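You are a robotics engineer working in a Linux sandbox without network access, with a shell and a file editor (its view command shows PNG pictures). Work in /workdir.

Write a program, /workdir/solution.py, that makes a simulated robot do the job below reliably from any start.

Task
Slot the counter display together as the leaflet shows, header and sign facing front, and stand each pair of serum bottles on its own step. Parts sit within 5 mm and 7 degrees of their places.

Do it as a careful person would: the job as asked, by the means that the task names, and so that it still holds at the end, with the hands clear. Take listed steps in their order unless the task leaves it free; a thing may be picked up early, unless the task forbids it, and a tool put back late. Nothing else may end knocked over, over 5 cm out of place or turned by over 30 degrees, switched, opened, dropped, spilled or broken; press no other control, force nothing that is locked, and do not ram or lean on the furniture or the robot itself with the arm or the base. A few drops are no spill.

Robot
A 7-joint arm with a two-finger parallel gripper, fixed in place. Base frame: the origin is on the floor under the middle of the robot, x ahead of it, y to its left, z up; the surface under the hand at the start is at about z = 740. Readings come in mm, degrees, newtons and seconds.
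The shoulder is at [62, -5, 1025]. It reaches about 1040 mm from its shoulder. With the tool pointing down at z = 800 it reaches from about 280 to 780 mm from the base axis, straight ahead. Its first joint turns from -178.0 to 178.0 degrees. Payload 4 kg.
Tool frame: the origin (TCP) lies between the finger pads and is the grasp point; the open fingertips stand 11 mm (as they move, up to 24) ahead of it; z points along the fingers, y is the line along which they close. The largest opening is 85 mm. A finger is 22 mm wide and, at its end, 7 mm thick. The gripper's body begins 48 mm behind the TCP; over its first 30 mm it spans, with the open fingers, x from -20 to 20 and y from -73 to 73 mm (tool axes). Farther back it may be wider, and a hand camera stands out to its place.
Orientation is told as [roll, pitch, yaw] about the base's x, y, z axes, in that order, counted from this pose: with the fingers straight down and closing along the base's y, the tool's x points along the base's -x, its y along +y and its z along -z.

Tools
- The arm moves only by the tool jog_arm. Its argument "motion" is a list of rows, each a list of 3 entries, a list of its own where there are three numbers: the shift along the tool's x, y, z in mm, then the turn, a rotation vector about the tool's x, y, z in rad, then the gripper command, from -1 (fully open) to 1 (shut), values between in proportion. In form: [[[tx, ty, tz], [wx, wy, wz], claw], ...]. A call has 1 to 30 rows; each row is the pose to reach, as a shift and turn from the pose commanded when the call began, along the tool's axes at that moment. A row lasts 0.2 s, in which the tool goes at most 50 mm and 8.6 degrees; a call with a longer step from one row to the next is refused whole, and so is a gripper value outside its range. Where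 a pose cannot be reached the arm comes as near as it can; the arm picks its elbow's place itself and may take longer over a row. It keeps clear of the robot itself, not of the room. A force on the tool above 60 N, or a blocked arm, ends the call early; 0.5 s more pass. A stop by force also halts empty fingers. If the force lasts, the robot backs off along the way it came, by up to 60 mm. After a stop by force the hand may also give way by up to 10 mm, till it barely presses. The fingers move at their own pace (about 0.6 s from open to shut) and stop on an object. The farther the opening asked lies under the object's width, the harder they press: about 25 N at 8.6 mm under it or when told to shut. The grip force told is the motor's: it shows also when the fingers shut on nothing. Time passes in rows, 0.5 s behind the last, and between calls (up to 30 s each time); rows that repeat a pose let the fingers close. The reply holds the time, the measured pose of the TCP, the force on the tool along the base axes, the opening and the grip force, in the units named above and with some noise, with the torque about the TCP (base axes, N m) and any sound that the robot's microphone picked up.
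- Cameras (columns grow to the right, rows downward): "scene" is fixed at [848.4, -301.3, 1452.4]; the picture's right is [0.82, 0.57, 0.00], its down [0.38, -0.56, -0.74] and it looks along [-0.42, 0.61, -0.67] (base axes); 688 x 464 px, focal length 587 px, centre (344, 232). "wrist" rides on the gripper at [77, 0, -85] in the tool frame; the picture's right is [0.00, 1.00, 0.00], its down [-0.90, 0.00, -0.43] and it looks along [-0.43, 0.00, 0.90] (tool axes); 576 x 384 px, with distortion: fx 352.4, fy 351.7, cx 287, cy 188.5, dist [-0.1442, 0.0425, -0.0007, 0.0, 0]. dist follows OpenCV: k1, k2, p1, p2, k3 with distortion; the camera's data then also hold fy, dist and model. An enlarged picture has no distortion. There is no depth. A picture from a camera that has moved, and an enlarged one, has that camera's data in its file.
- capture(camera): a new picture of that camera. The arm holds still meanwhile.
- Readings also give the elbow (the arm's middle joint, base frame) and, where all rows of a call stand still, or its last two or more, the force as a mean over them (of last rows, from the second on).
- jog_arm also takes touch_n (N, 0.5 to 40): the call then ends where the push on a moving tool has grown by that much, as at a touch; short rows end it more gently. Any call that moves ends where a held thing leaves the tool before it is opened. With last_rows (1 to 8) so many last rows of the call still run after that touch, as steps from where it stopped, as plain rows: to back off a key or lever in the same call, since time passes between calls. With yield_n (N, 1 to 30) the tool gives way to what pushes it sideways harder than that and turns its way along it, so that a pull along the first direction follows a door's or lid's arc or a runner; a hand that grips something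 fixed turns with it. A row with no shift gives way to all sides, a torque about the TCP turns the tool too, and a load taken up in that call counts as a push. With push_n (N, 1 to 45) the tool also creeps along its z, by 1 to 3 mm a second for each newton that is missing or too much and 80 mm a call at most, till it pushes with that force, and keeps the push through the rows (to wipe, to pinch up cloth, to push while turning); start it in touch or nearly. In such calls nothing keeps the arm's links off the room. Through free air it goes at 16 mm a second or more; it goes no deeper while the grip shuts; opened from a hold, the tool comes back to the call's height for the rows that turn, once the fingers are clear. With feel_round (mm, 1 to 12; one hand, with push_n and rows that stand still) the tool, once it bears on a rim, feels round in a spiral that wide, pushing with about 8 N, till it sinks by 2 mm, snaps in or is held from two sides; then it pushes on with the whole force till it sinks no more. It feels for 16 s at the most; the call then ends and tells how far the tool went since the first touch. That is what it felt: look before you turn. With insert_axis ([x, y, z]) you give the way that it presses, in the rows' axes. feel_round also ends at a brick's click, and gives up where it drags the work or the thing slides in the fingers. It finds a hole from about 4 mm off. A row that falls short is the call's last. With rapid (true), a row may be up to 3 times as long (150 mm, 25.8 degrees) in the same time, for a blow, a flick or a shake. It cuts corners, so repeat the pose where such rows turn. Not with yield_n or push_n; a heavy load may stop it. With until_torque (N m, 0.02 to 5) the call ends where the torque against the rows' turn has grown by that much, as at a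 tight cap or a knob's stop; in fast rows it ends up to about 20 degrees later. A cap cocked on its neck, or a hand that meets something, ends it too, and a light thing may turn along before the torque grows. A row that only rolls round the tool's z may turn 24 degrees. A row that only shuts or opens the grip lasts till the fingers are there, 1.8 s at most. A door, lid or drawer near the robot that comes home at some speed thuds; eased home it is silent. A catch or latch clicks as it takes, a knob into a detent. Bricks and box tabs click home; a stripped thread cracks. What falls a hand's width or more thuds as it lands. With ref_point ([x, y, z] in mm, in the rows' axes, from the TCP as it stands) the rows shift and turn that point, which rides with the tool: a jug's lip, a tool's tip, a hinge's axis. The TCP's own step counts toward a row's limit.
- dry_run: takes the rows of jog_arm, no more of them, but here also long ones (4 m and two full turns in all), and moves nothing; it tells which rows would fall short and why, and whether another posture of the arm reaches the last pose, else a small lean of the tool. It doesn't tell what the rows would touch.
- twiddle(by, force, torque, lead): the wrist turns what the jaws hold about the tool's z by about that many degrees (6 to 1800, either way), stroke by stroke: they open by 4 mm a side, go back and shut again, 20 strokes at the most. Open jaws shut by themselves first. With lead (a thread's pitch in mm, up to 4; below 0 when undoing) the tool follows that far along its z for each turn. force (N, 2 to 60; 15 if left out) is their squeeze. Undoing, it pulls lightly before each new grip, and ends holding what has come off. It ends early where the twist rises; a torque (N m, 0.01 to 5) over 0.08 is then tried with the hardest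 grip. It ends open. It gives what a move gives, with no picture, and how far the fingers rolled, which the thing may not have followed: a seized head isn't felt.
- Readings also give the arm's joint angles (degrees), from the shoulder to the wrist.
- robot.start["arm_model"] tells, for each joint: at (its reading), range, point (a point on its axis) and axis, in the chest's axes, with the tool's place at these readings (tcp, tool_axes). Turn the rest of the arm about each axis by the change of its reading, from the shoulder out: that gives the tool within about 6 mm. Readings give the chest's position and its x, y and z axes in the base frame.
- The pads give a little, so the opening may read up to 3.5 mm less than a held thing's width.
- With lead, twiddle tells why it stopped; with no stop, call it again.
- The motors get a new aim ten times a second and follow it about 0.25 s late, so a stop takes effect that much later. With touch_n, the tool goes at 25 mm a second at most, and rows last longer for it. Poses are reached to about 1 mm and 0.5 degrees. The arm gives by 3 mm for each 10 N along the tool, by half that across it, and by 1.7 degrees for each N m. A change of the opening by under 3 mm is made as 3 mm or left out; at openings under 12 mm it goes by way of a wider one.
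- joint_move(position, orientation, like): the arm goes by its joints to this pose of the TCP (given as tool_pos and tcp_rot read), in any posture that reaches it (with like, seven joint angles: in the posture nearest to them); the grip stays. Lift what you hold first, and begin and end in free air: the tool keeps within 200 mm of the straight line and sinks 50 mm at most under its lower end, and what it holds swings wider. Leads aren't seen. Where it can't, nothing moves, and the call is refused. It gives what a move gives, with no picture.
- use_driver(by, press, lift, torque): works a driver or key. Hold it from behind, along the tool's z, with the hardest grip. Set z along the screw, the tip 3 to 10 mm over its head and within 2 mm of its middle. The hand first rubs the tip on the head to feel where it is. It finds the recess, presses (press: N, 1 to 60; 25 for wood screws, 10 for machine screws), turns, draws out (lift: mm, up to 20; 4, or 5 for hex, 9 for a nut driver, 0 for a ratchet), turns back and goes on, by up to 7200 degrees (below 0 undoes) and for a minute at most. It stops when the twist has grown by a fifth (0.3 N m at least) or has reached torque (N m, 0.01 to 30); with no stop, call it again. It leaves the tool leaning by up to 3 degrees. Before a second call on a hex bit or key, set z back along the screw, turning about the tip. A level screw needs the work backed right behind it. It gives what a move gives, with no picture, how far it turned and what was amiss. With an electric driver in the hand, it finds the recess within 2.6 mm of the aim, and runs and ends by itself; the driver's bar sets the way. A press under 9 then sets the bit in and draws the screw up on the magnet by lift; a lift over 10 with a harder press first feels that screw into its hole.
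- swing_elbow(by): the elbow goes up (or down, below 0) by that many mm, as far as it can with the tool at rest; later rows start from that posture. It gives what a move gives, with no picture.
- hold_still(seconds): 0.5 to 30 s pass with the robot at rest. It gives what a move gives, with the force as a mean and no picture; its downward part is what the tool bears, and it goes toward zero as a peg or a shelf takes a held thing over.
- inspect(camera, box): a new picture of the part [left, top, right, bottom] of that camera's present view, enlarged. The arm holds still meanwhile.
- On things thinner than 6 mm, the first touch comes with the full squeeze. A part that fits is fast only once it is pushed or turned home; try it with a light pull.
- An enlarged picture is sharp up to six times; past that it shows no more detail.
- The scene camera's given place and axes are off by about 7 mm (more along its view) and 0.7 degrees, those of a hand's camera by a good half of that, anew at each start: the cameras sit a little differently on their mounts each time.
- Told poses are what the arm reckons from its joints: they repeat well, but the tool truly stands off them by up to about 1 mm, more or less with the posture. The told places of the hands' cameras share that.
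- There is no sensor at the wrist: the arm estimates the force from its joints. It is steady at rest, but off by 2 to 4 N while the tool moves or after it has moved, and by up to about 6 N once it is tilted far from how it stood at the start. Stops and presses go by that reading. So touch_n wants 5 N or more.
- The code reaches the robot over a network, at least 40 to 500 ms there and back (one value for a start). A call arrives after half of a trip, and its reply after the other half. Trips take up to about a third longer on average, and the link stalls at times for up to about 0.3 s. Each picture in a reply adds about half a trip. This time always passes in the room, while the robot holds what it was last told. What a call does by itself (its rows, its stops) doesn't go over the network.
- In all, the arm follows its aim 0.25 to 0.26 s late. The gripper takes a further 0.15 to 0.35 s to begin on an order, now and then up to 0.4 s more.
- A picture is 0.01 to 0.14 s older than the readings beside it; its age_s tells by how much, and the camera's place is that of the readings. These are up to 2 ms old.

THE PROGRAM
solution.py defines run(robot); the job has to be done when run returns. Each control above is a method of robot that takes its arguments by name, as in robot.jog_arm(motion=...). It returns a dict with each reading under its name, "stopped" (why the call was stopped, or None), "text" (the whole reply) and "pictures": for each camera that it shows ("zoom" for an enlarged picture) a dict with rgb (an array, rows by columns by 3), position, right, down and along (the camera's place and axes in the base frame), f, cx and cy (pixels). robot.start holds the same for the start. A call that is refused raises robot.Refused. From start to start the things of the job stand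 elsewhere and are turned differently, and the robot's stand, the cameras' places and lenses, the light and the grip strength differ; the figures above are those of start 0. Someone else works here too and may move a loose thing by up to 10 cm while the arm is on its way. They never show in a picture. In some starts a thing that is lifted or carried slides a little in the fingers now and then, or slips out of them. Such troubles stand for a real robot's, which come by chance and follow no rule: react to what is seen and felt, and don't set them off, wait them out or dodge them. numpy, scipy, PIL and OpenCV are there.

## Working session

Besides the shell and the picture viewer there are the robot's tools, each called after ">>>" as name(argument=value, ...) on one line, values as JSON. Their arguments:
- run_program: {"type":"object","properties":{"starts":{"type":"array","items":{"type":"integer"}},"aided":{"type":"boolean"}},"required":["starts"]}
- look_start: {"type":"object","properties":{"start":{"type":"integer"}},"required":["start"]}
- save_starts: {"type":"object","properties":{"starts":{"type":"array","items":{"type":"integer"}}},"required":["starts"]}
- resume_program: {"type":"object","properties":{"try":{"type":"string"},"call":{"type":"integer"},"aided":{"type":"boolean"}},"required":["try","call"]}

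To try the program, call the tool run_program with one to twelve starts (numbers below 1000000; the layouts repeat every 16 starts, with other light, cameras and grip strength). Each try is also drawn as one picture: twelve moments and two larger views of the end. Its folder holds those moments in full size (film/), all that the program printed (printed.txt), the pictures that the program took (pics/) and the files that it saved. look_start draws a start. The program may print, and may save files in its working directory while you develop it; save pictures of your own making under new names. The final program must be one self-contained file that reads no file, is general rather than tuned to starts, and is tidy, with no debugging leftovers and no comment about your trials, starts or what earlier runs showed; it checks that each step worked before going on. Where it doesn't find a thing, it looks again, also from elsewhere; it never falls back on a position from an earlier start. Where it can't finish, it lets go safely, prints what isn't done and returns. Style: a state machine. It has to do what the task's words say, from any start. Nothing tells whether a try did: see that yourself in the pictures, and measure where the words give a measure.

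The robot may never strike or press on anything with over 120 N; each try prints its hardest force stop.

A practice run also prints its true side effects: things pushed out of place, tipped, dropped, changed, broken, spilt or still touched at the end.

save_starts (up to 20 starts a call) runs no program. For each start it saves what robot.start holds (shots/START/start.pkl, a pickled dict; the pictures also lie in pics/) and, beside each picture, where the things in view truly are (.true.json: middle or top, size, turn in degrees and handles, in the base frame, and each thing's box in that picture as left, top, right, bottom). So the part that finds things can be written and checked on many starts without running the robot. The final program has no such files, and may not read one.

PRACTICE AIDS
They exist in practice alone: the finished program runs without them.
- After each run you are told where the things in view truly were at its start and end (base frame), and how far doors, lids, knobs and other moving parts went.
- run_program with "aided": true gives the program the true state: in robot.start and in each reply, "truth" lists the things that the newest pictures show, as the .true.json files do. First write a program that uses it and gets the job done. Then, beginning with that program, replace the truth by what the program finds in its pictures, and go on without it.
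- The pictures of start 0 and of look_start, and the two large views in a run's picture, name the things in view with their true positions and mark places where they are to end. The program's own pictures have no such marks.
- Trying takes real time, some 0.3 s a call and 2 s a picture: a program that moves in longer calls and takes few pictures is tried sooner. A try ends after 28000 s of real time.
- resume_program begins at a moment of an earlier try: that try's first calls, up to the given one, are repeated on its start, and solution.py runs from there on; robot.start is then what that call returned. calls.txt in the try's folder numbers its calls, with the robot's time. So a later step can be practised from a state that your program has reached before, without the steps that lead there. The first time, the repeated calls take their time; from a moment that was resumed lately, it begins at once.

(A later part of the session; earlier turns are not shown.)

```bash
cd /workdir && cat src/b_vision.py
```

```text
from a_geometry import *


# ------------------------------------------------------------------ pictures

# Per colour: middle and spread of log(R/G) and of log(B/G), and the least log brightness.
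PALETTE = np.array([(0.14, 0.08, -0.25, 0.10, 3.8),     # kraft
                    (0.11, 0.11, -0.15, 0.13, 3.3),     # cut edge
                    (-0.62, 0.27, 0.01, 0.14, 3.0),     # teal
                    (0.00, 0.07, -0.01, 0.08, 4.1),     # white
                    (0.95, 0.35, -0.12, 0.30, 3.2),     # red
                    (0.40, 0.15, 0.11, 0.09, 3.5),      # pink
                    (0.21, 0.12, 0.44, 0.20, 3.3),      # purple
                    (0.16, 0.14, -0.88, 0.36, 3.3)],    # yellow
                   np.float32)


def tint(rgb):
    logs = np.log(rgb + np.float32(8))
    return logs[..., 0] - logs[..., 1], logs[..., 2] - logs[..., 1], logs.mean(-1)


def likeness(tints, colour):
    """How well pixels match a colour of the palette, from 0 to 1."""
    red, blue, light = tints
    red0, red_spread, blue0, blue_spread, darkest = np.moveaxis(PALETTE[colour], -1, 0)
    apart = ((red - red0) / red_spread) ** 2 + ((blue - blue0) / blue_spread) ** 2
    return np.clip((light - darkest) * 4 + 0.5, 0, 1) / (1 + (apart / 1.6) ** 3)


PLINTH_RGB, BRIGHTEST_RGB = (147, 127, 97), (165, 165, 160)


class Camera:
    """What has been learnt about one camera: the error of its mount and its colour cast."""

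    def __init__(self, on_hand=False):
        self.on_hand = on_hand
        self.correction = np.eye(4)
        self.gains = np.ones(3, np.float32)

    def balance(self, rgb, standard):
        """Sets the gains so that pixels like these come out in the standard colour."""
        self.gains = (np.array(standard) / np.maximum(np.median(rgb, axis=0), 1)).astype(np.float32)


class View:
    """One picture with its camera, and the hand as it stood when the picture was taken."""

    def __init__(self, picture, camera, hand):
        self.camera, self.hand = camera, hand
        self.told = shift(picture["position"])
        left, _, right = np.linalg.svd(np.array([picture[k] for k in ("right", "down", "along")]).T)
        self.told[:3, :3] = left @ right
        self.f, self.fy = picture["f"], picture.get("fy", picture["f"])
        self.cx, self.cy = picture["cx"] - 0.5, picture["cy"] - 0.5
        self.dist = [float(k) for k in picture.get("dist", ())]
        self.image = cv2.GaussianBlur(np.asarray(picture["rgb"], np.float32), (0, 0), 0.7)
        self.height, self.width = self.image.shape[:2]
        self.mapped = None, None

    @property
    def pose(self):
        return self.told @ self.camera.correction

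    @property
    def eye(self):
        return place(self.pose)

    def pixels(self, ahead):
        """Pixel places of points given in the camera's frame; far outside if not in view."""
        depth = np.maximum(ahead[..., 2], 1)
        x, y = ahead[..., 0] / depth, ahead[..., 1] / depth
        if self.dist:
            k1, k2, p1, p2, k3 = self.dist
            r2 = np.minimum(x * x + y * y, 2)
            scale = 1 + r2 * (k1 + r2 * (k2 + r2 * k3))
            x, y = (x * scale + 2 * p1 * x * y + p2 * (r2 + 2 * x * x),
                    y * scale + 2 * p2 * x * y + p1 * (r2 + 2 * y * y))
        u = np.where(ahead[..., 2] > 5, self.cx + self.f * x, -1e3)
        return np.clip(np.stack([u, self.cy + self.fy * y], -1), -1e4, 1e4)

    def project(self, points):
        return self.pixels(apply(inv(self.pose), points))

    def trace(self, ahead, along):
        """Pixel places of edge points, the way out of their faces, and pixels per mm."""
        at = self.pixels(ahead)
        way = unit(self.pixels(ahead + along * 0.5) - at)
        return at, np.stack([-way[..., 1], way[..., 0]], -1), self.f / np.maximum(ahead[..., 2], 5)

    def holds(self, at, margin=0):
        return ((at[..., 0] > margin) & (at[..., 0] < self.width - 1 - margin)
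                & (at[..., 1] > margin) & (at[..., 1] < self.height - 1 - margin))

    def rgb(self, at):
        grid = np.atleast_3d(at).astype(np.float32) if at.ndim == 3 else at[None].astype(np.float32)
        values = cv2.remap(self.image, grid, None, cv2.INTER_LINEAR, borderMode=cv2.BORDER_REPLICATE)
        return values.reshape(*at.shape[:-1], 3) * self.camera.gains

    def brightest(self):
        pixels = self.image[::4, ::4].reshape(-1, 3)
        return pixels[pixels.sum(1) >= np.percentile(pixels.sum(1), 75)]

    @property
    def maps(self):
        """Each colour's likeness over the picture."""
        if self.mapped[0] is not self.camera.gains:
            tints = tint(self.image * self.camera.gains)
            maps = [cv2.GaussianBlur(likeness(tints, c), (0, 0), 1.0) for c in range(len(PALETTE))]
            self.mapped = self.camera.gains, np.array(maps)
        return self.mapped[1]

    @cached_property
    def clear(self):
        """Where the picture isn't covered by the hand."""
        return self.beside(self.hand)

    def without(self, solids):
        """The same view, with nothing to tell where it shows these solids."""
        view = copy(self)
        view.clear = self.clear & self.beside(solids)
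        return view

    def beside(self, solids):
        covered = np.zeros((self.height, self.width), np.uint8)
        for solid in zip(solids.poses, solids.halves, solids.radii):
            ahead = apply(inv(self.pose), Solids(*solid).surface(12))
            at = self.pixels(ahead[ahead[:, 2] > 25])
            if len(at) > 2:
                cv2.fillConvexPoly(covered, cv2.convexHull(at.astype(np.int32)), 1)
        return covered == 0

    def look_up(self, at, colour):
        """A colour's likeness at pixel places, and whether the picture tells of them."""
        u = np.clip(at[..., 0] + 0.5, 0, self.width - 1).astype(np.intp)
        v = np.clip(at[..., 1] + 0.5, 0, self.height - 1).astype(np.intp)
        return self.maps[colour, v, u], self.holds(at) & self.clear[v, u]


# ------------------------------------------------------------------ fitting models to edges

RESTING = (20, 20, 0.5, 0.1, 0.1, 20)       # how far a pose may be off: shifts, then turns
ANY_POSE = (20, 20, 20, 20, 20, 20)
NEAR = (3, 2, 1.2, 1.2)                     # how far to look for edges, round by round
FAR = (10, 7, 5, *NEAR)


@dataclass(eq=False)
class Body:
    shape: Shape
    pose: np.ndarray

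    @property
    def solids(self):
        return self.shape.solids.at(self.pose)

    @property
    def points(self):
        return apply(self.pose, self.shape.points)


class Play:
    """How far some bodies may be off together, along and about the axes of a frame."""

    def __init__(self, bodies, freedom, frame=None):
        self.bodies, self.freedom = bodies, freedom
        self.frame = shift(place(bodies[0].pose)) if frame is None else frame


@dataclass
class Fit:
    pose: np.ndarray
    seen: float         # mm of outline that the pictures should show
    support: float      # the share of it that they do show

    @property
    def merit(self):
        return self.seen * (self.support - 0.33)


def match_edges(shape, pose, view, others, reach):
    """Looks across the model's outline for the picture's edges.

    Returns the points, the change of their miss with their place, the miss in mm,
    its uncertainty, the quality of each match and the length that it stands for.
    """
    edges = shape.edges
    edges = Edges(edges.table[edges.showing(apply(inv(pose), view.eye))])
    to_camera = inv(view.pose) @ pose
    ahead = apply(to_camera, edges.point)
    at, out, scale = view.trace(ahead, edges.along @ to_camera[:3, :3].T)
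    points = apply(pose, edges.point)
    keep = view.holds(at, 5)
    if keep.any():
        sight = points[keep] + unit(view.eye - points[keep]) * 1.5
        keep[keep] = ~(view.hand.hide(view.eye, sight, 0.8) | others.hide(view.eye, sight, 0.3)
                       | shape.solids.at(pose).hide(view.eye, sight, -0.7))
    if not keep.any():
        return None
    edges = Edges(edges.table[keep])
    ahead, at, out, scale, points = ahead[keep], at[keep], out[keep], scale[keep], points[keep]

    spread = np.clip(reach * scale, 2.0, 50)
    steps = np.arange(-np.ceil(spread.max()) - 4, np.ceil(spread.max()) + 4.1, 0.5)
    line = at[:, None] + steps[:, None] * out[:, None]
    beside = np.stack([out[:, 1], -out[:, 0]], -1)[:, None]
    rgb = (view.rgb(line - beside) + view.rgb(line) + view.rgb(line + beside)) / 3
    change = norm(rgb[:, 8:-4] - rgb[:, 4:-8], axis=-1)
    light = (rgb[:, 8:-4] + rgb[:, 4:-8]).mean(-1) / 2
    inside = likeness(tint(rgb[:, 1:-11]), edges.colour[:, None])
    quality = inside * np.tanh(change / (light + 25) * 4)
    quality[:, 1:-1] *= (change[:, 1:-1] >= change[:, :-2]) & (change[:, 1:-1] > change[:, 2:])
    steps = steps[6:-6]
    quality *= (np.abs(steps) <= spread[:, None]) & view.holds(line[:, 6:-6], 2)
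    best = (quality * np.exp(-0.7 * (steps / spread[:, None]) ** 2))[:, 1:-1].argmax(1) + 1
    rows = np.arange(len(best))
    before, peak, after = (change[rows, best + k] for k in (-1, 0, 1))
    fine = np.clip(0.25 * (after - before) / np.maximum(2 * peak - before - after, 1e-3), -0.25, 0.25)
    miss = (steps[best] + fine) / scale

    slope = np.stack([((view.pixels(ahead + axis * 0.2) - at) * out).sum(1) for axis in np.eye(3)], 1)
    slope = slope / (0.2 * scale[:, None]) @ view.pose[:3, :3].T
    foreshortened = norm(np.cross(edges.along @ pose[:3, :3].T, unit(view.eye - points)), axis=1)
    return points, slope, miss, np.hypot(0.2, 0.5 / scale), quality[rows, best], edges.length * foreshortened


def refine(bodies, views, plays, reaches, others=Solids(), cameras=None):
    """Moves models onto the pictures' edges and returns one Fit for each body.

    reaches tells how far to look in each round. cameras maps each camera that is to be
    corrected along with the bodies to its freedom.
    """
    cameras = cameras or {}
    mounts = {camera: camera.correction for camera in cameras}
    block = {camera: len(plays) + k for k, camera in enumerate(cameras)}
    spread = np.concatenate([np.zeros(0), *(play.freedom for play in plays), *cameras.values()])
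    prior = 1 / np.maximum(spread, 1e-3) ** 2
    x = np.zeros((len(spread) // 6, 6))

    def pose_of(body):
        pose = body.pose
        for play, change in zip(plays, x):
            if body in play.bodies:
                pose = play.frame @ twist(change) @ inv(play.frame) @ pose
        return pose

    def lever(frame, points, slope):
        return np.c_[slope @ frame[:3, :3], np.radians(np.cross(points - place(frame), slope)) @ frame[:3, :3]]

    for reach in reaches:
        poses = [pose_of(body) for body in bodies]
        solids = [body.shape.solids.at(pose) for body, pose in zip(bodies, poses)]
        rows, tally = [], np.zeros((len(bodies), 2))
        for k, (body, pose) in enumerate(zip(bodies, poses)):
            rest = Solids.join([others, *solids[:k], *solids[k + 1:]]).near(place(pose), 260)
            for view in views:
                found = match_edges(body.shape, pose, view, rest, reach)
                if found is None:
                    continue
                points, slope, miss, error, quality, length = found
                J = np.zeros((len(miss), *x.shape))
                for n, play in enumerate(plays):
                    if body in play.bodies:
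                        J[:, n] = lever(play.frame, points, slope)
                if view.camera in cameras:
                    J[:, block[view.camera]] = -lever(view.pose, points, slope)
                rows.append(np.c_[J.reshape(len(miss), -1), miss, error, quality ** 2 * length / 8])
                tally[k] += length.sum(), length @ ((quality > 0.25) & (np.abs(miss) < 0.5 + 2 * error))
        if not rows:
            break
        rows = np.concatenate(rows)
        J, (miss, error, weight) = rows[:, :-3], rows[:, -3:].T
        step = np.zeros(x.size)
        for width in (reach, reach / 2, reach / 3, reach / 4):
            w = weight / error ** 2 / (1 + ((miss - J @ step) / np.maximum(1.3 * error, width)) ** 2) ** 2
            step = np.linalg.solve(J.T @ (J * w[:, None]) + np.diag(prior), J.T @ (w * miss) - prior * x.ravel())
        x += step.reshape(x.shape)
        for camera, n in block.items():
            camera.correction = mounts[camera] @ twist(x[n])
    return [Fit(pose_of(body), seen, shown / max(seen, 1)) for body, (seen, shown) in zip(bodies, tally)]


def fit_one(shape, pose, views, freedom, others=Solids(), reaches=NEAR, frame=None):
    body = Body(shape, pose)
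    return refine([body], views, [Play([body], freedom, frame)], reaches, others)[0]


# ------------------------------------------------------------------ searching for parts

def colour_scores(shape, poses, views, depth, others=None, stride=1):
    """How well each pose puts the model's colours just inside its outline and not outside."""
    edges = Edges(shape.sparse_edges.table[::stride])
    total = np.zeros(len(poses))
    for view in views:
        shown = np.ones(len(edges.point), bool)
        if others is not None:
            shown = ~others.hide(view.eye, apply(poses[0], edges.point), -1)
        within = np.flatnonzero(view.holds(view.project(poses[:, :3, 3]), -60))
        for batch in np.array_split(within, len(within) // 2000 + 1):
            T = (inv(view.pose) @ poses[batch]).astype(np.float32)
            R, origin = T[:, :3, :3], T[:, :3, 3]
            eyes = -np.einsum("nij,ni->nj", R, origin)
            n, k = np.nonzero(edges.showing(eyes) & shown)
            ahead = np.einsum("nij,nj->ni", R[n], edges.point[k].astype(np.float32)) + origin[n]
            along = np.einsum("nij,nj->ni", R[n], edges.along[k].astype(np.float32))
            at, out, scale = view.trace(ahead, along)
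            across = out * np.maximum(scale * depth, 1.5)[:, None]
            inner, known = view.look_up(at - across, edges.colour[k])
            outer, _ = view.look_up(at + across, edges.colour[k])
            weight = known * edges.length[k]
            if not shape.round:
                weight = weight * np.clip(4 * (unit(eyes[n] - edges.point[k]) * edges.normal[k]).sum(1), 0, 1)
            total[batch] += np.bincount(n, (inner * (1.3 - outer) - 0.45) * weight, len(T))
    return total


def climb(shape, pose, views, spread, others=None, rounds=6):
    """Improves a pose's colour score by trying ever smaller random changes."""
    random = np.random.default_rng(0)
    best = pose[None]
    for k in range(rounds):
        change = random.normal(size=(160, 6)) * spread * 0.68 ** k
        change[:len(best)] = 0
        poses = best[np.arange(len(change)) % len(best)]
        poses[:, :3, :3] = Rotation.from_rotvec(change[:, 3:], degrees=True).as_matrix() @ poses[:, :3, :3]
        poses[:, :3, 3] += change[:, :3]
        scores = colour_scores(shape, poses, views, max(shape.band * 0.8 ** k, 1.5), others)
        best = poses[np.argsort(-scores)[:6]]
    return best[0]


def colour_at(points, views, colour):
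    """How plainly the pictures show a colour at each point."""
    shown, known = np.swapaxes([view.look_up(view.project(points), colour) for view in views], 0, 1)
    return (shown * known).sum(0) / (known.sum(0) + 0.5)


def spread_out(turns, middles):
    poses = np.tile(turns, (len(middles), 1, 1))
    poses[:, :3, 3] += np.repeat(middles, len(turns), 0)
    return poses


def resting_poses(shape, views, spots, rest=UPRIGHT):
    """Poses in one way of lying, at those spots of a top where the part's colour stands out."""
    heights = apply(rest, shape.points)[:, 2]
    middles = spots - Z * heights.min()
    probes = middles + Z * (heights.max() if shape in (PLINTH, STEP) else 0)
    colour = shape.back if rest[2, 1] > 0.9 else shape.colour
    near = (X, -X, Y, -Y, Z, -Z) if shape in (SIGN, HEADER) else (np.zeros(3),)
    strength = np.max([colour_at(probes + step * 10, views, colour) for step in near], 0)
    if colour == WHITE:
        ring = [turn(Z, yaw)[:3, 0] * 30 for yaw in range(0, 360, 45)]
        strength -= np.min([colour_at(probes + step, views, colour) for step in ring], 0)
    order = np.argsort(-strength)[:2500 if colour == WHITE else 900]
    span = 1 if shape.round and rest is UPRIGHT else 180 if shape is STEP and rest is UPRIGHT else 360
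    turns = np.array([turn(Z, yaw) @ rest for yaw in range(0, span, 10)])
    return spread_out(turns, middles[order[strength[order] > 0.12]])


def loose_poses(shape, views, space, spacing):
    """Poses in every attitude round the blobs of the part's colours in a grid of points."""
    size = np.ptp(shape.points, axis=0).max() / spacing
    points = space.reshape(-1, 3)
    blobs = []
    for colour in {shape.colour, shape.back}:
        strength = colour_at(points, views, colour).reshape(space.shape[:3]) ** 2
        blobs.append(gaussian_filter(strength, size / 10) - 0.8 * gaussian_filter(strength, (size / 3, size / 3, 0)))
    turns = np.tile(np.eye(4), (150 if shape.round else 700, 1, 1))
    turns[:, :3, :3] = Rotation.random(len(turns), 0).as_matrix()
    turns[:, :3, 3] = -turns[:, :3, :3] @ shape.points.mean(0)
    best = np.concatenate([np.argsort(-blob.ravel())[:240 // len(blobs)] for blob in blobs])
    return spread_out(turns, points[best])


def search(shape, views, poses, others=Solids(), tilts=False, seeds=4, wanted=1):
    """Finds parts from rough poses; returns Fits, the likeliest first.

    It ends when the wanted number show plainly, or when that many seeds have been tried.
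    """
    if len(others.poses) and len(poses):
        middles, index = np.unique(poses[:, :3, 3].round(), axis=0, return_inverse=True)
        free = np.concatenate([others.distances(some).min(0) > 0.5 for some in np.array_split(middles, 20)])
        poses = poses[free[index.ravel()]]
    if not len(poses):
        return []
    poses = poses[np.argsort(-colour_scores(shape, poses, views, shape.band, stride=5))[:5000]]
    scores = colour_scores(shape, poses, views, shape.band)
    fits = []
    while len(fits) < seeds and wanted and scores.max() > -np.inf:
        seed = poses[scores.argmax()]
        alike = np.einsum("nij,ij->n", poses[:, :3, :3], seed[:3, :3]) > 2.6
        scores[alike & (norm(poses[:, :3, 3] - place(seed), axis=1) < 25)] = -np.inf
        pose = climb(shape, seed, views, (6, 6, 6, 7, 7, 7) if tilts else (5, 5, 0, 0, 0, 6), others)
        freedom = ANY_POSE if tilts else RESTING
        fit = fit_one(shape, pose, views, freedom, others, (4, *NEAR))
        rivals = [fit_one(shape, fit.pose @ change, views, freedom, others) for change in shape.lookalikes]
        fit = max([fit, *rivals], key=lambda fit: fit.support * (fit.seen > 50))
        solids = shape.solids.at(fit.pose)
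        if fit.support > shape.proof + 0.2 and others.clearance(solids.poses[:, :3, 3]) > 0:
            scores[solids.distances(poses[:, :3, 3]).min(0) < 10] = -np.inf
            others, wanted = Solids.join([others, solids]), wanted - 1
        fits.append(fit)
    return sorted(fits, key=lambda fit: -fit.merit)
```

```bash
cd /workdir && cat src/c_arm.py
```

```text
from b_vision import *


# ------------------------------------------------------------------ the arm

DOWN = np.diag([-1.0, 1.0, -1.0, 1.0])      # the tool's axes at a reading of [0, 0, 0]
ROW_SHIFT, ROW_TURN = 40.0, 7.5             # the longest rows in free air


class Arm:
    """Moves the tool through poses and keeps the latest readings."""

    def __init__(self, robot):
        self.robot, self.reading = robot, robot.start
        self.claw = -1.0
        model = robot.start["arm_model"]
        joints = np.array(model["point"], float)
        self.shoulder = np.r_[joints[0, :2], joints[1, 2]] + robot.start["chest position"]
        self.upper, self.fore = norm(joints[3] - joints[1]), norm(joints[5] - joints[3])
        self.hand_length = norm(model["tcp"] - joints[5])
        self.span = self.upper + self.fore - 7

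    @property
    def pose(self):
        T = shift(self.reading["tool_pos"])
        T[:3, :3] = Rotation.from_euler("xyz", self.reading["tcp_rot"], degrees=True).as_matrix()
        return T @ DOWN

    @property
    def width(self):
        return float(self.reading["width"])

    @property
    def solids(self):
        """The hand, the forearm and the upper arm as they stand."""
        elbow = np.array(self.reading["elbow"], float)
        links = [hand_solids(self.width).at(self.pose)]
        for end in (self.shoulder, self.wrist(self.pose)):
            axis = np.cross(Z, end - elbow)
            link = shift((elbow + end) / 2) @ turn(unit(axis), angle(Z, end - elbow))
            links.append(Solids(link, (55, 55, norm(end - elbow) / 2 + 40), 55))
        return Solids.join(links)

    def wrist(self, T):
        return place(T) - T[:3, 2] * self.hand_length

    def stretch(self, T):
        return norm(self.wrist(T) - self.shoulder)

    def outward(self, point):
        return unit((point - self.shoulder) * [1, 1, 0])

    def forearm(self, wrist):
        """The way from the elbow to the wrist, with the elbow up."""
        distance = np.clip(norm(wrist - self.shoulder), 0.3 * self.span, self.span)
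        cosine = (distance ** 2 + self.fore ** 2 - self.upper ** 2) / (2 * distance * self.fore)
        ray = unit(wrist - self.shoulder)
        return ray * cosine + unit(ray * ray[2] - Z) * np.sqrt(1 - cosine ** 2)

    def roll(self, T):
        """How far the hand is wound, from 0 to 360; it can't pass from one end to the other."""
        forearm = self.forearm(self.wrist(T))
        return heading([-T[:3, 0] @ forearm, T[:3, 1] @ forearm]) % 360

    def at_ease(self, T):
        """Whether the elbow and the wrist keep well within their ranges at a pose."""
        forearm, fingers = self.forearm(self.wrist(T)), T[:3, 2]
        sideways = angle(fingers - forearm * (fingers @ forearm), forearm * forearm[2] - Z)
        return (0.42 * self.span < self.stretch(T) <= self.span + 1 and sideways < 100
                and 20 < angle(forearm, fingers) < 113 and 22 < self.roll(T) < 338)

    def lean(self, T, pivot=None, axis=None, slack=0.0):
        """Leans a pose about an axis till it is within reach; returns it and the angle."""
        if self.stretch(T) <= self.span - slack:
            return T, 0.0
        pivot = place(T) if pivot is None else pivot
        toward = np.cross(self.outward(place(T)), Z)
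        axis = toward if axis is None else axis * (1 if axis @ toward > 0 else -1)
        angles = np.arange(0, 70, 0.25)
        turns = Rotation.from_rotvec(angles[:, None] * axis, degrees=True)
        within = norm(turns.apply(self.wrist(T) - pivot) + pivot - self.shoulder, axis=1) <= self.span - slack
        if not within.any():
            return T, np.inf
        return turned_about(pivot, axis, angles[within.argmax()]) @ T, angles[within.argmax()]

    def sweep(self, start, end, corners):
        """Poses by way of corners that turn from start to end without winding the wrist up."""
        knots = np.array([place(start), *corners, place(end)])
        shares = np.r_[0, np.linspace(0, 1, len(corners)), 1]
        rolls = self.roll(start), self.roll(end)
        turning = max(abs(rolls[1] - rolls[0]) / 7, angle(start[:3, 2], end[:3, 2]) / 5)
        counts = np.maximum(norm(np.diff(knots, axis=0), axis=1) / 15, np.diff(shares) * turning)
        marks = np.r_[0, np.cumsum(counts + 1e-6)]
        poses = []
        for mark in np.linspace(0, marks[-1], int(marks[-1]) + 2)[1:-1]:
            share = np.interp(mark, marks, shares)
            T = shift([np.interp(mark, marks, knot) for knot in knots.T])
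            z = unit(start[:3, 2] * (1 - share) + end[:3, 2] * share)
            y = unit(np.cross(self.forearm(place(T) - z * self.hand_length), z))
            T[:3, :3] = np.array([np.cross(y, z), y, z]).T
            T = T @ turn(Z, np.interp(share, (0, 1), rolls))
            poses.append(self.lean(T, slack=min(mark, marks[-1] - mark, 6))[0])
        return poses + [end]

    def follow(self, poses, speed=1.0, rest=0, **options):
        """Moves through the poses, each at a share of the full speed; False if the arm was stopped."""
        poses = [self.pose, *poses]
        changes = np.array([offset(a, b) for a, b in zip(poses, poses[1:])])
        spans = np.maximum(norm(changes[:, :3], axis=1) / ROW_SHIFT, norm(changes[:, 3:], axis=1) / ROW_TURN)
        clock = np.r_[0, np.cumsum(spans / speed + 1e-6)]
        rows = []
        for moment in np.linspace(0, clock[-1], int(clock[-1]) + 2)[1:]:
            k = min(np.searchsorted(clock, moment), len(changes)) - 1
            rows.append(poses[k] @ twist(changes[k] * (moment - clock[k]) / (clock[k + 1] - clock[k])))
        rows += rows[-1:] * rest
        for first in range(0, len(rows), 30):
            steps = [offset(self.pose, T) for T in rows[first:first + 30]]
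            motion = [[s[:3].tolist(), np.radians(s[3:]).tolist(), self.claw] for s in steps]
            self.reading = self.robot.jog_arm(motion=motion, **options)
            miss = offset(self.pose, rows[first:first + 30][-1])
            if self.reading["stopped"] or norm(miss[:3]) > 9 or norm(miss[3:]) > 4:
                return False
        return True

    def unwind(self, T):
        """Goes through free air to a pose, in the elbow-up posture that the plans count on."""
        like = [heading(self.outward(self.wrist(T))), 20, 0, 85, 0, 75, 180 - self.roll(T)]
        angles = Rotation.from_matrix((T @ DOWN)[:3, :3]).as_euler("xyz", degrees=True)
        self.reading = self.robot.joint_move(position=place(T).tolist(), orientation=angles.tolist(),
                                             like=[float(joint) for joint in like])

    def settle(self, T):
        """Takes up what a move fell short of its end."""
        for _ in range(3):
            miss = offset(self.pose, T)
            if norm(miss[:3]) < 0.25 and norm(miss[3:]) < 0.15 or not self.follow([T], 0.3):
                break

    def grip(self, opening):
        self.claw = float(np.clip(1 - opening / 42.5, -1, 1))
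        self.follow([self.pose], rest=3)


class Eyes:
    """Takes pictures with both cameras."""

    def __init__(self, arm):
        self.arm = arm
        self.cameras = {"scene": Camera(), "wrist": Camera(on_hand=True)}
        self.first = {name: self.view(arm.reading["pictures"][name], name) for name in self.cameras}
        for view in self.first.values():
            view.camera.balance(view.brightest(), BRIGHTEST_RGB)
        self.mount = inv(arm.pose) @ self.first["wrist"].told

    def view(self, picture, camera):
        return View(picture, self.cameras[camera], self.arm.solids)

    def look(self, camera):
        return self.view(self.arm.robot.capture(camera=camera)["pictures"][camera], camera)

    def zoom(self, points):
        """An enlarged picture from the scene camera round these points."""
        whole = self.first["scene"]
        size = np.array([whole.width, whole.height])
        at = whole.project(points)
        half = size / 2 * np.clip(((np.ptp(at, axis=0) + 16) / size).max(), 1 / 6, 0.9)
        middle = np.clip((at.min(0) + at.max(0)) / 2, half, size - half)
        box = [int(round(edge)) for edge in (*(middle - half), *(middle + half))]
        return self.view(self.arm.robot.inspect(camera="scene", box=box)["pictures"]["zoom"], "scene")

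    def facing(self, point, attitude, distance):
        """The tool's pose, turned like attitude, from which its camera looks at a point."""
        T = attitude.copy()
        sight = (T @ self.mount @ turn(X, 8))[:3, 2]
        T[:3, 3] = point - sight * distance - T[:3, :3] @ place(self.mount)
        return T
```

```bash
cd /workdir && cat src/d_bench.py
```

```text
from c_arm import *


# ------------------------------------------------------------------ where things are

BOARD_LEVEL = 748.0
STOCK = {STEP: 3, SIDE: 2, HEADER: 1, SIGN: 1, **{bottle: 2 for bottle in BOTTLES}}
RAILS = {SIDE: (Y, 60), HEADER: (X, 45), SIGN: (X, 25)}     # the way and half length of a rack


@dataclass(eq=False)
class Spot:
    """A pose in which a part can rest, and how it goes in or comes out there."""
    shape: Shape
    pose: np.ndarray
    depth: float        # the lift that frees the part
    mouth: float        # the height over the part's middle about which it may lean
    lean: float         # the most that it may lean meanwhile
    name: str = ""
    on: tuple = ()      # the seats of the parts that carry it

    def wedges_at(self, lean):
        """How far over its seat the header binds in its forks when it leans that much."""
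        if self.shape is not HEADER or not self.on:
            return 0.0
        return max(self.depth - 4 - 2 / np.tan(np.radians(lean + 0.1)), 0)


def make_seats():
    """The parts' places in the plinth's frame, in the leaflet's order."""
    side_z = SIDE_SLOT_FLOOR + 76
    sides = tuple(Spot(SIDE, shift(x, SIDE_Y, side_z), 20, -58, 2, name + " side")
                  for x, name in ((SIDE_X, "right"), (-SIDE_X, "left")))
    steps = [Spot(STEP, shift(0, SIDE_Y + y, side_z + z - 3), 40, 3, 12, name + " step", sides)
             for (y, z), name in zip(TREADS, ("front", "middle", "top"))]
    header = Spot(HEADER, shift(0, SIDE_Y + FORK_Y, side_z + FORK_FLOOR + 32.5), 27, -9, 20, "header", sides)
    bottles = [Spot(bottle, step.pose @ shift(x, 0, RECESS_FLOOR + 34), 6, -31, 2, f"{name} {bottle.name}", (step,))
               for step, bottle in zip(steps[::-1], BOTTLES[::-1])
               for x, name in ((-RECESS_X, "left"), (RECESS_X, "right"))]
    sign = Spot(SIGN, shift(0, SIGN_Y, SIGN_SLOT_FLOOR + 21), 14, -9, 2, "sign")
    return [*sides, *steps, header, *bottles, sign]


SEATS = make_seats()


def nearest_twin(shape, pose, like):
    return min((pose @ twin for twin in shape.twins), key=lambda T: norm(offset(T, like)[3:]))


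def misfit(shape, pose, wanted):
    """The shift (along wanted's axes) and the angle between two poses of a part."""
    turned = norm(offset(wanted, nearest_twin(shape, pose, wanted))[3:])
    return offset(wanted, pose)[:3], angle(pose[:3, 2], wanted[:3, 2]) if shape.round else turned


def convincing(shape, fit):
    """Whether the pictures show the part where the fit has it."""
    return fit.seen > (25 if shape.round else 50) and fit.support > shape.proof


def together(fits):
    seen = sum(fit.seen for fit in fits)
    return Fit(fits[0].pose, seen, sum(fit.seen * fit.support for fit in fits) / max(seen, 1))


def grid(frame, xs, ys, spacing):
    return apply(frame, np.mgrid[xs[0]:xs[1]:spacing, ys[0]:ys[1]:spacing, 0:1].reshape(3, -1).T)


class Bench:
    """The plinth, the parts that have been found and the things that they stand on."""

    def __init__(self, plinth_pose):
        self.plinth = Body(PLINTH, plinth_pose)
        self.frame = plinth_pose @ shift(0, 0, -13)     # on the board, where the plinth first stood
        self.parts = []
        self.homes = []                                 # where parts stood at first
        self.racks = Solids()

    @property
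    def level(self):
        return place(self.frame)[2]

    @property
    def bodies(self):
        return [self.plinth, *self.parts]

    def solids(self, but=()):
        return Solids.join([self.racks] + [body.solids for body in self.bodies if body not in but])

    def obstacles(self, but=()):
        """Everything that the hand has to keep off: the parts, the top and the leaflet's stand."""
        top = Solids.box((-900, 900), (-400, 900), (-200, 0))
        stand = Solids.box((-450, 450), (0, 200), (0, 320)).at(shift(0, 135, 0) @ turn(X, -30))
        return Solids.join([self.solids(but), top.at(self.frame), stand.at(self.frame)])

    def seat_pose(self, seat):
        return self.plinth.pose @ seat.pose

    def occupant(self, seat, shifted=4.0, turned=5.5):
        """The part that sits properly in a seat, if any."""
        for part in self.parts:
            if part.shape is seat.shape:
                by, degrees = misfit(part.shape, part.pose, self.seat_pose(seat))
                if norm(by) < shifted and by[2] < 0.7 * shifted and degrees < turned:
                    return part
        return None

    def goal(self, seat):
        """A seat as a spot on the bench, following the parts that carry it."""
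        pose = self.seat_pose(seat)
        mouth = apply(pose, Z * seat.mouth)
        drift = np.zeros(3)
        for below in seat.on:
            part, nominal = self.occupant(below, 7, 9), self.seat_pose(below)
            if part:
                drift += apply(nearest_twin(part.shape, part.pose, nominal) @ inv(nominal), mouth) - mouth
        return replace(seat, pose=shift(drift / max(len(seat.on), 1)) @ pose)

    def mounted(self):
        """The plinth and the parts that stand on it."""
        return [body for body in self.bodies
                if (np.abs(apply(inv(self.plinth.pose), place(body.pose))[:2]) < (100, 111)).all()]

    def missing(self):
        return [shape for shape, count in STOCK.items()
                for _ in range(count - sum(part.shape is shape for part in self.parts))]

    def note_homes(self):
        """Keeps the parts' first places as spots to set them down at, and the racks there."""
        racks = []
        for part in self.parts:
            if part.shape in RAILS:
                way, half = RAILS[part.shape]
                foot = part.pose @ shift(0, 0, part.shape.points[:, 2].min()) @ turn(Z, heading(way))
                racks += [Solids.box((-half, half), ys, (0, 12)).at(foot) for ys in ((-10, -4), (4, 10))]
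            if part.shape is SIDE:
                self.homes += [Body(HEADER, part.pose @ shift(0, 0, -23.5) @ turn(Z, way)) for way in (90, -90)]
            self.homes.append(Body(part.shape, part.pose))
        self.racks = Solids.join(racks)

    def spot_of(self, body):
        """How a part comes out of where it rests."""
        for seat in SEATS:
            if seat.shape is body.shape and norm(place(body.pose) - place(self.seat_pose(seat))) < 25:
                return Spot(body.shape, body.pose, seat.depth, seat.mouth, seat.lean + 2)
        bottom = body.points[:, 2].min() - place(body.pose)[2]
        if body.shape in RAILS and body.pose[2, 2] > 0.9:
            return Spot(body.shape, body.pose, 13, bottom + 8, 9)
        return Spot(body.shape, body.pose, 3, bottom, 22 if body.shape is STEP else 5)

    def free_homes(self, part):
        others = self.obstacles([part])
        return [self.spot_of(home) for home in self.homes if home.shape is part.shape
                and others.clearance(home.points[home.points[:, 2] > self.level + 17]) > 8]

    def follow_up(self, views, extra=(), reaches=(7, 4, *NEAR)):
        """Fits all that is known to new pictures and takes over what they bear out.

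        extra holds the Plays of bodies that may have moved farther than the rest.
        Returns each body's Fit.
        """
        special = [play.bodies[0] for play in extra]
        mounted = self.mounted()
        bodies = self.bodies + [body for body in special if body not in self.bodies]
        plays = [Play(mounted, (6, 6, 1, 0.05, 0.05, 2)), *extra]
        for part in self.parts:
            if part not in special:
                give, tilt = 0.6 if part in mounted else 2.5, 0.8 if part.shape in RAILS else 0.2
                plays.append(Play([part], (give, give, 0.4, tilt, tilt, 0 if part.shape.round else give / 2)))
        fixed = {view.camera: (1, 1, 1, 0.08, 0.08, 0.08) for view in views if not view.camera.on_hand}
        mounts = {camera: camera.correction for camera in fixed}
        fits = dict(zip(bodies, refine(bodies, views, plays, reaches, self.racks, fixed)))
        for camera, mount in mounts.items():
            camera.correction = mount
        stands = convincing(PLINTH, together([fits[body] for body in mounted]))
        for body, fit in fits.items():
            if stands if body in mounted and body not in special else convincing(body.shape, fit):
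                body.pose = fit.pose
        fits[self.plinth] = together([fits[body] for body in mounted])
        return fits

    def relocate(self, views):
        """Looks for the plinth round where it was, and moves what stands on it along."""
        mounted, best = self.mounted(), None
        spots = grid(self.plinth.pose @ shift(0, 0, -13), (-130, 130), (-130, 130), 8)
        for seed in search(PLINTH, views, spots):
            for facing in (UPRIGHT, HALF_TURN):
                move = seed.pose @ facing @ inv(self.plinth.pose)
                moved = [Body(body.shape, move @ body.pose) for body in mounted]
                fits = refine(moved, views, [Play(moved, RESTING)], FAR)
                if best is None or together(fits).merit > together(best).merit:
                    best = fits
        if best and convincing(PLINTH, together(best)):
            adopt(mounted, best)
            return True
        return False

    def recount(self, views):
        """Checks every part against the pictures and looks for the missing; True if all are found."""
        if not convincing(PLINTH, self.follow_up(views)[self.plinth]):
            self.relocate(views)
        for shape in dict.fromkeys(self.missing()):
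            self.find(shape, views, True)
        fits = self.follow_up(views, reaches=NEAR)
        gone = [part for part in self.parts if fits[part].seen > 150 and not convincing(part.shape, fits[part])]
        self.parts = [part for part in self.parts if part not in gone]
        for shape in dict.fromkeys(part.shape for part in gone):
            self.find(shape, views, True)
        return not self.missing()

    def find(self, shape, views, anyhow):
        """Looks for the missing parts of a shape; anyhow includes those that lie or lean."""
        fine = shape.round or shape is SIGN
        spots = grid(self.frame, (-520, 520), (-260, 150), 5 if fine else 7)
        if anyhow:
            spots = np.r_[spots, grid(self.plinth.pose @ shift(0, 0, 13), (-100, 100), (-111, 111), 6)]
        rests = shape.rests if anyhow else (UPRIGHT,)
        fits = search(shape, views, spots, rests, self.solids(), anyhow, 14, self.missing().count(shape))
        if anyhow:
            fits += [fit_one(shape, self.seat_pose(seat), views, (3,) * 6, self.solids())
                     for seat in SEATS if seat.shape is shape]
        for fit in sorted(fits, key=lambda fit: -fit.merit):
            if shape in self.missing():
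                fit = fit_one(shape, fit.pose, views, (2,) * 6 if anyhow else RESTING, self.solids(), NEAR[1:])
                part, taken = Body(shape, fit.pose), self.solids()
                free = taken.clearance(part.points) > -2.5 and taken.clearance(part.solids.poses[:, :3, 3]) > 0
                if free and convincing(shape, fit):
                    self.parts.append(part)


def adopt(bodies, fits):
    for body, fit in zip(bodies, fits):
        body.pose = fit.pose


def balance_on_plinth(views, plinth_pose):
    """Takes a camera's colour cast from the plinth's bare top."""
    patch = grid(plinth_pose @ shift(0, 0, 13), (-55, 56), (-80, 100), 10)
    pixels = []
    for view in views:
        at = view.project(patch)
        pixels.append(view.rgb(at)[view.holds(at, 2) & ~view.hand.hide(view.eye, patch, 5)] / view.camera.gains)
    if sum(map(len, pixels)) > 30:
        views[0].camera.balance(np.concatenate(pixels), PLINTH_RGB)


def find_plinth(view):
    """The plinth's rough pose from one picture, or None."""
    fits = search(PLINTH, [view], grid(shift(0, 0, BOARD_LEVEL), (-400, 1000), (-1000, 1000), 10))
    fits = [fit_one(PLINTH, fit.pose, [view], (20, 20, 10, 1, 1, 20), reaches=FAR) for fit in fits]
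    best = max(fits, key=lambda fit: fit.merit, default=None)
    return best.pose if best and best.seen > 450 and best.support > 0.5 else None


def take_stock(views, rough):
    """Corrects the wrist camera on the plinth and finds the parts; None if it isn't the plinth."""
    camera, mount = views[0].camera, (4, 4, 6, 0.5, 0.5, 0.5)
    camera.correction = np.eye(4)
    spots = grid(shift(*place(rough)[:2], BOARD_LEVEL), (-120, 120), (-120, 120), 8)
    trials = []
    for seed in search(PLINTH, views, spots):
        for facing in (UPRIGHT, HALF_TURN):
            camera.correction = np.eye(4)
            body = Body(PLINTH, seed.pose @ facing)
            plays = [Play([body], (20, 20, 3, 0, 0, 20))]
            trials.append((refine([body], views, plays, FAR, cameras={camera: mount})[0], camera.correction))
    fit, camera.correction = max(trials, key=lambda trial: trial[0].merit, default=(None, np.eye(4)))
    if fit is None or fit.support < 0.55:
        return None
    balance_on_plinth(views, fit.pose)
    bench = Bench(fit.pose)
    for shape in STOCK:
        bench.find(shape, views, False)
    bodies = bench.bodies
    plays = [Play([body], (5, 5, 0.2, 0, 0, 5)) for body in bodies] + [Play(bodies, (0, 0, 3, 0, 0, 0))]
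    adopt(bodies, refine(bodies, views, plays, NEAR, cameras={camera: mount}))
    bench.frame = bench.plinth.pose @ shift(0, 0, -13)
    bench.note_homes()
    return bench


def correct_scene_camera(bench, views):
    """Lines the scene camera up with the things whose poses the wrist camera has measured."""
    camera = views[0].camera
    trials = []
    for tilt in [(0, 0), (0.7, 0.7), (0.7, -0.7), (-0.7, 0.7), (-0.7, -0.7)]:
        camera.correction = turn([*tilt, 0])
        fits = refine(bench.bodies, views, [], (20, 14, *FAR), bench.racks, {camera: (7, 7, 10, 0.8, 0.8, 0.8)})
        trials.append((sum(fit.merit for fit in fits), camera.correction))
    camera.correction = max(trials, key=lambda trial: trial[0])[1]
    balance_on_plinth(views, bench.plinth.pose)
```

```bash
cd /workdir && cat src/e_plan.py
```

```text
from d_bench import *


# ------------------------------------------------------------------ grasps and routes

MARGIN = 25.0       # the room that the hand and its load keep on their way
STAND_OFF = 50.0    # how far back the hand stops to look before it grasps
HOVER = 12.0        # how far over its place a part is held for the last look


@dataclass(eq=False)
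class Grasp:
    pose: np.ndarray    # the tool in the part's frame
    width: float        # what it holds
    opening: float      # how wide the fingers come in
    release: float      # how wide they let go
    cost: float


def pinches(tips, closing, way, tilts, openings, cost=0.0):
    """Grasps that put the pads' ends at a point, tilted about the line along which they close."""
    attitude = np.eye(4)
    attitude[:3, :3] = np.array([np.cross(closing, way), closing, way]).T
    return [Grasp(shift(tips) @ attitude @ turn(Y, tilt) @ flip @ shift(0, 0, -tip_reach(openings[0])),
                  *openings, cost + 0.03 * abs(tilt) + 0.001 * tilt ** 2)
            for tilt in tilts for flip in (UPRIGHT, HALF_TURN)]


def make_grasps():
    tilts = range(-45, 46, 5)
    grasps = {SIDE: pinches((0, 36, 4), X, -Z, range(-20, 21, 4), (6, 30, 17)), STEP: [], HEADER: [],
              SIGN: pinches((0, 0, 4), Y, -Z, (0, 10, -10, 20, -20), (4, 16, 15))}
    for x in (0, 25, -25, 50, -50):
        grasps[STEP] += pinches((x, 0, -6.5), Y, -Z, tilts[1::2] if x else (0, 10, -10), (44, 62, 55), 0.02 * abs(x))
    for x in range(-60, 61, 15):
        grasps[HEADER] += pinches((x, 0, header_top(x) - 50), Y, -Z, tilts, (6, 34, 44), 0.01 * abs(x))
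    upright = pinches((0, 0, 3), Y, -Z, (0, 5, -5, 10, -10, 20, -20), (26, 44, 37))
    grasps.update({bottle: upright for bottle in BOTTLES})
    return grasps


GRASPS = make_grasps()


@lru_cache(maxsize=None)
def hand_points(opening):
    return hand_solids(opening).surface(9)


@dataclass
class Plan:
    part: Body
    grasp: Grasp
    source: Spot        # where the part rests, as the twin pose that the grasp refers to
    target: Spot        # where it is to go, likewise
    cost: float


class Planner:
    """Chooses grasps and collision-free ways within the arm's reach."""

    def __init__(self, arm):
        self.arm = arm

    def held_over(self, spot, grasp, height):
        """The tool's pose with the part lifted out of a spot, leaning as the reach demands; and the lean."""
        T = shift(Z * height) @ spot.pose @ grasp.pose
        across = unit(T[:3, 1] * [1, 1, 0])
        facing = across @ self.arm.outward(place(T))
        pivot = place(spot.pose) + Z * spot.mouth - across * np.sign(facing) * (grasp.width / 2 - 3)
        return self.arm.lean(T, pivot, np.cross(Z, across) if abs(facing) > 0.6 else None)

    def before(self, T):
        """The pose from which the hand goes straight in to T."""
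        return self.arm.lean(T @ shift(0, 0, -STAND_OFF), apply(T, (0, 0, 10)))[0]

    def access(self, spot, grasp, opening, obstacles):
        """The cheapest way to hold a part in a spot with this grasp: (cost, twin spot)."""
        options = []
        for twin in spot.shape.twins:
            way = replace(spot, pose=spot.pose @ twin)
            T = way.pose @ grasp.pose
            if T[2, 2] < -0.4 and abs(T[2, 1]) < 0.45:
                top, lean = self.held_over(way, grasp, spot.depth)
                if lean <= spot.lean and self.arm.at_ease(top):
                    options.append((4 * lean / spot.lean + 0.1 * lean + abs(self.arm.roll(T) - 180) / 100, way))
        best = np.inf, None
        for cost, way in sorted(options, key=lambda option: option[0]):
            if cost < best[0]:
                T = self.held_over(way, grasp, 0)[0]
                room = min(obstacles.clearance(apply(pose, hand_points(opening))) for pose in (T, self.before(T)))
                cost += 0.1 * max(9 - room, 0) ** 2
                if room > 0.5 and cost < best[0]:
                    best = cost, way
        return best

    def plan(self, bench, part, seat, held=None):
        """How to bring a part to a seat, if need be by setting it down and taking it anew.

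        With no seat, the part is only to be set down. Returns None if there is no way.
        """
        obstacles = bench.obstacles([part])

        @lru_cache(maxsize=None)
        def access(spot, grasp, picking):
            return self.access(spot, grasp, grasp.opening if picking else grasp.release, obstacles)

        def move(source, target, limit):
            best = None
            for grasp in sorted(GRASPS[part.shape], key=lambda grasp: grasp.cost) if source else [held]:
                if grasp.cost < limit:
                    put, end = access(target, grasp, False)
                    pick, start = access(source, grasp, True) if source and grasp.cost + put < limit else (0, None)
                    if grasp.cost + put + pick < limit:
                        limit = grasp.cost + put + pick
                        best = Plan(part, grasp, start, end, limit)
            return best

        source = None if held else bench.spot_of(part)
        goal = seat and bench.goal(seat)
        best = seat and move(source, goal, np.inf)
        if not best or best.cost > 9:
            for home in bench.free_homes(part):
                limit = best.cost - 2 if best else np.inf
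                onward = move(home, goal, limit) if seat else Plan(part, held, home, home, 0)
                if onward and (held or norm(place(home.pose) - place(part.pose)) > 30):
                    there = move(source, home, 2 * (limit - onward.cost))
                    if there:
                        best = replace(there, cost=there.cost / 2 + onward.cost + 2)
        return best

    def route(self, goal, points, obstacles):
        """Poses to a goal that keep the points (in the tool frame) clear, and the room at each."""
        start = self.arm.pose
        ends = [obstacles.clearance(apply(T, points)) for T in (start, goal)]
        extremes = points[::len(points) // 60]
        low, high = sorted([place(start)[2], place(goal)[2]])
        best = np.inf, None, None
        for rise in (0, 20, 40, 65, 90, 120, 160, 200):
            for inward in (0, 70, 140):
                if rise + inward > best[0]:
                    continue
                corners = [np.r_[place(T)[:2], high + rise] for T in (start, goal)]
                middle = np.mean(corners, 0)
                corners.insert(1, middle - self.arm.outward(middle) * inward)
                poses = self.arm.sweep(start, goal, corners)
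                rooms = np.array([obstacles.clearance(apply(T, points)) for T in poses])
                swung = np.array([[norm((apply(T, extremes) - apply(end, extremes))[:, :2], axis=1).min()
                                   for T in poses] for end in (start, goal)])
                wanted = np.minimum(MARGIN, (np.array(ends)[:, None] - 1 + 0.4 * swung).min(0))
                cost = rise + inward + 25 * max((wanted - rooms).max(), 0)
                cost += 150 * any(not self.arm.at_ease(T) for T in poses[2:])
                if cost < best[0]:
                    best = cost, poses, rooms
        return best[1:]
```

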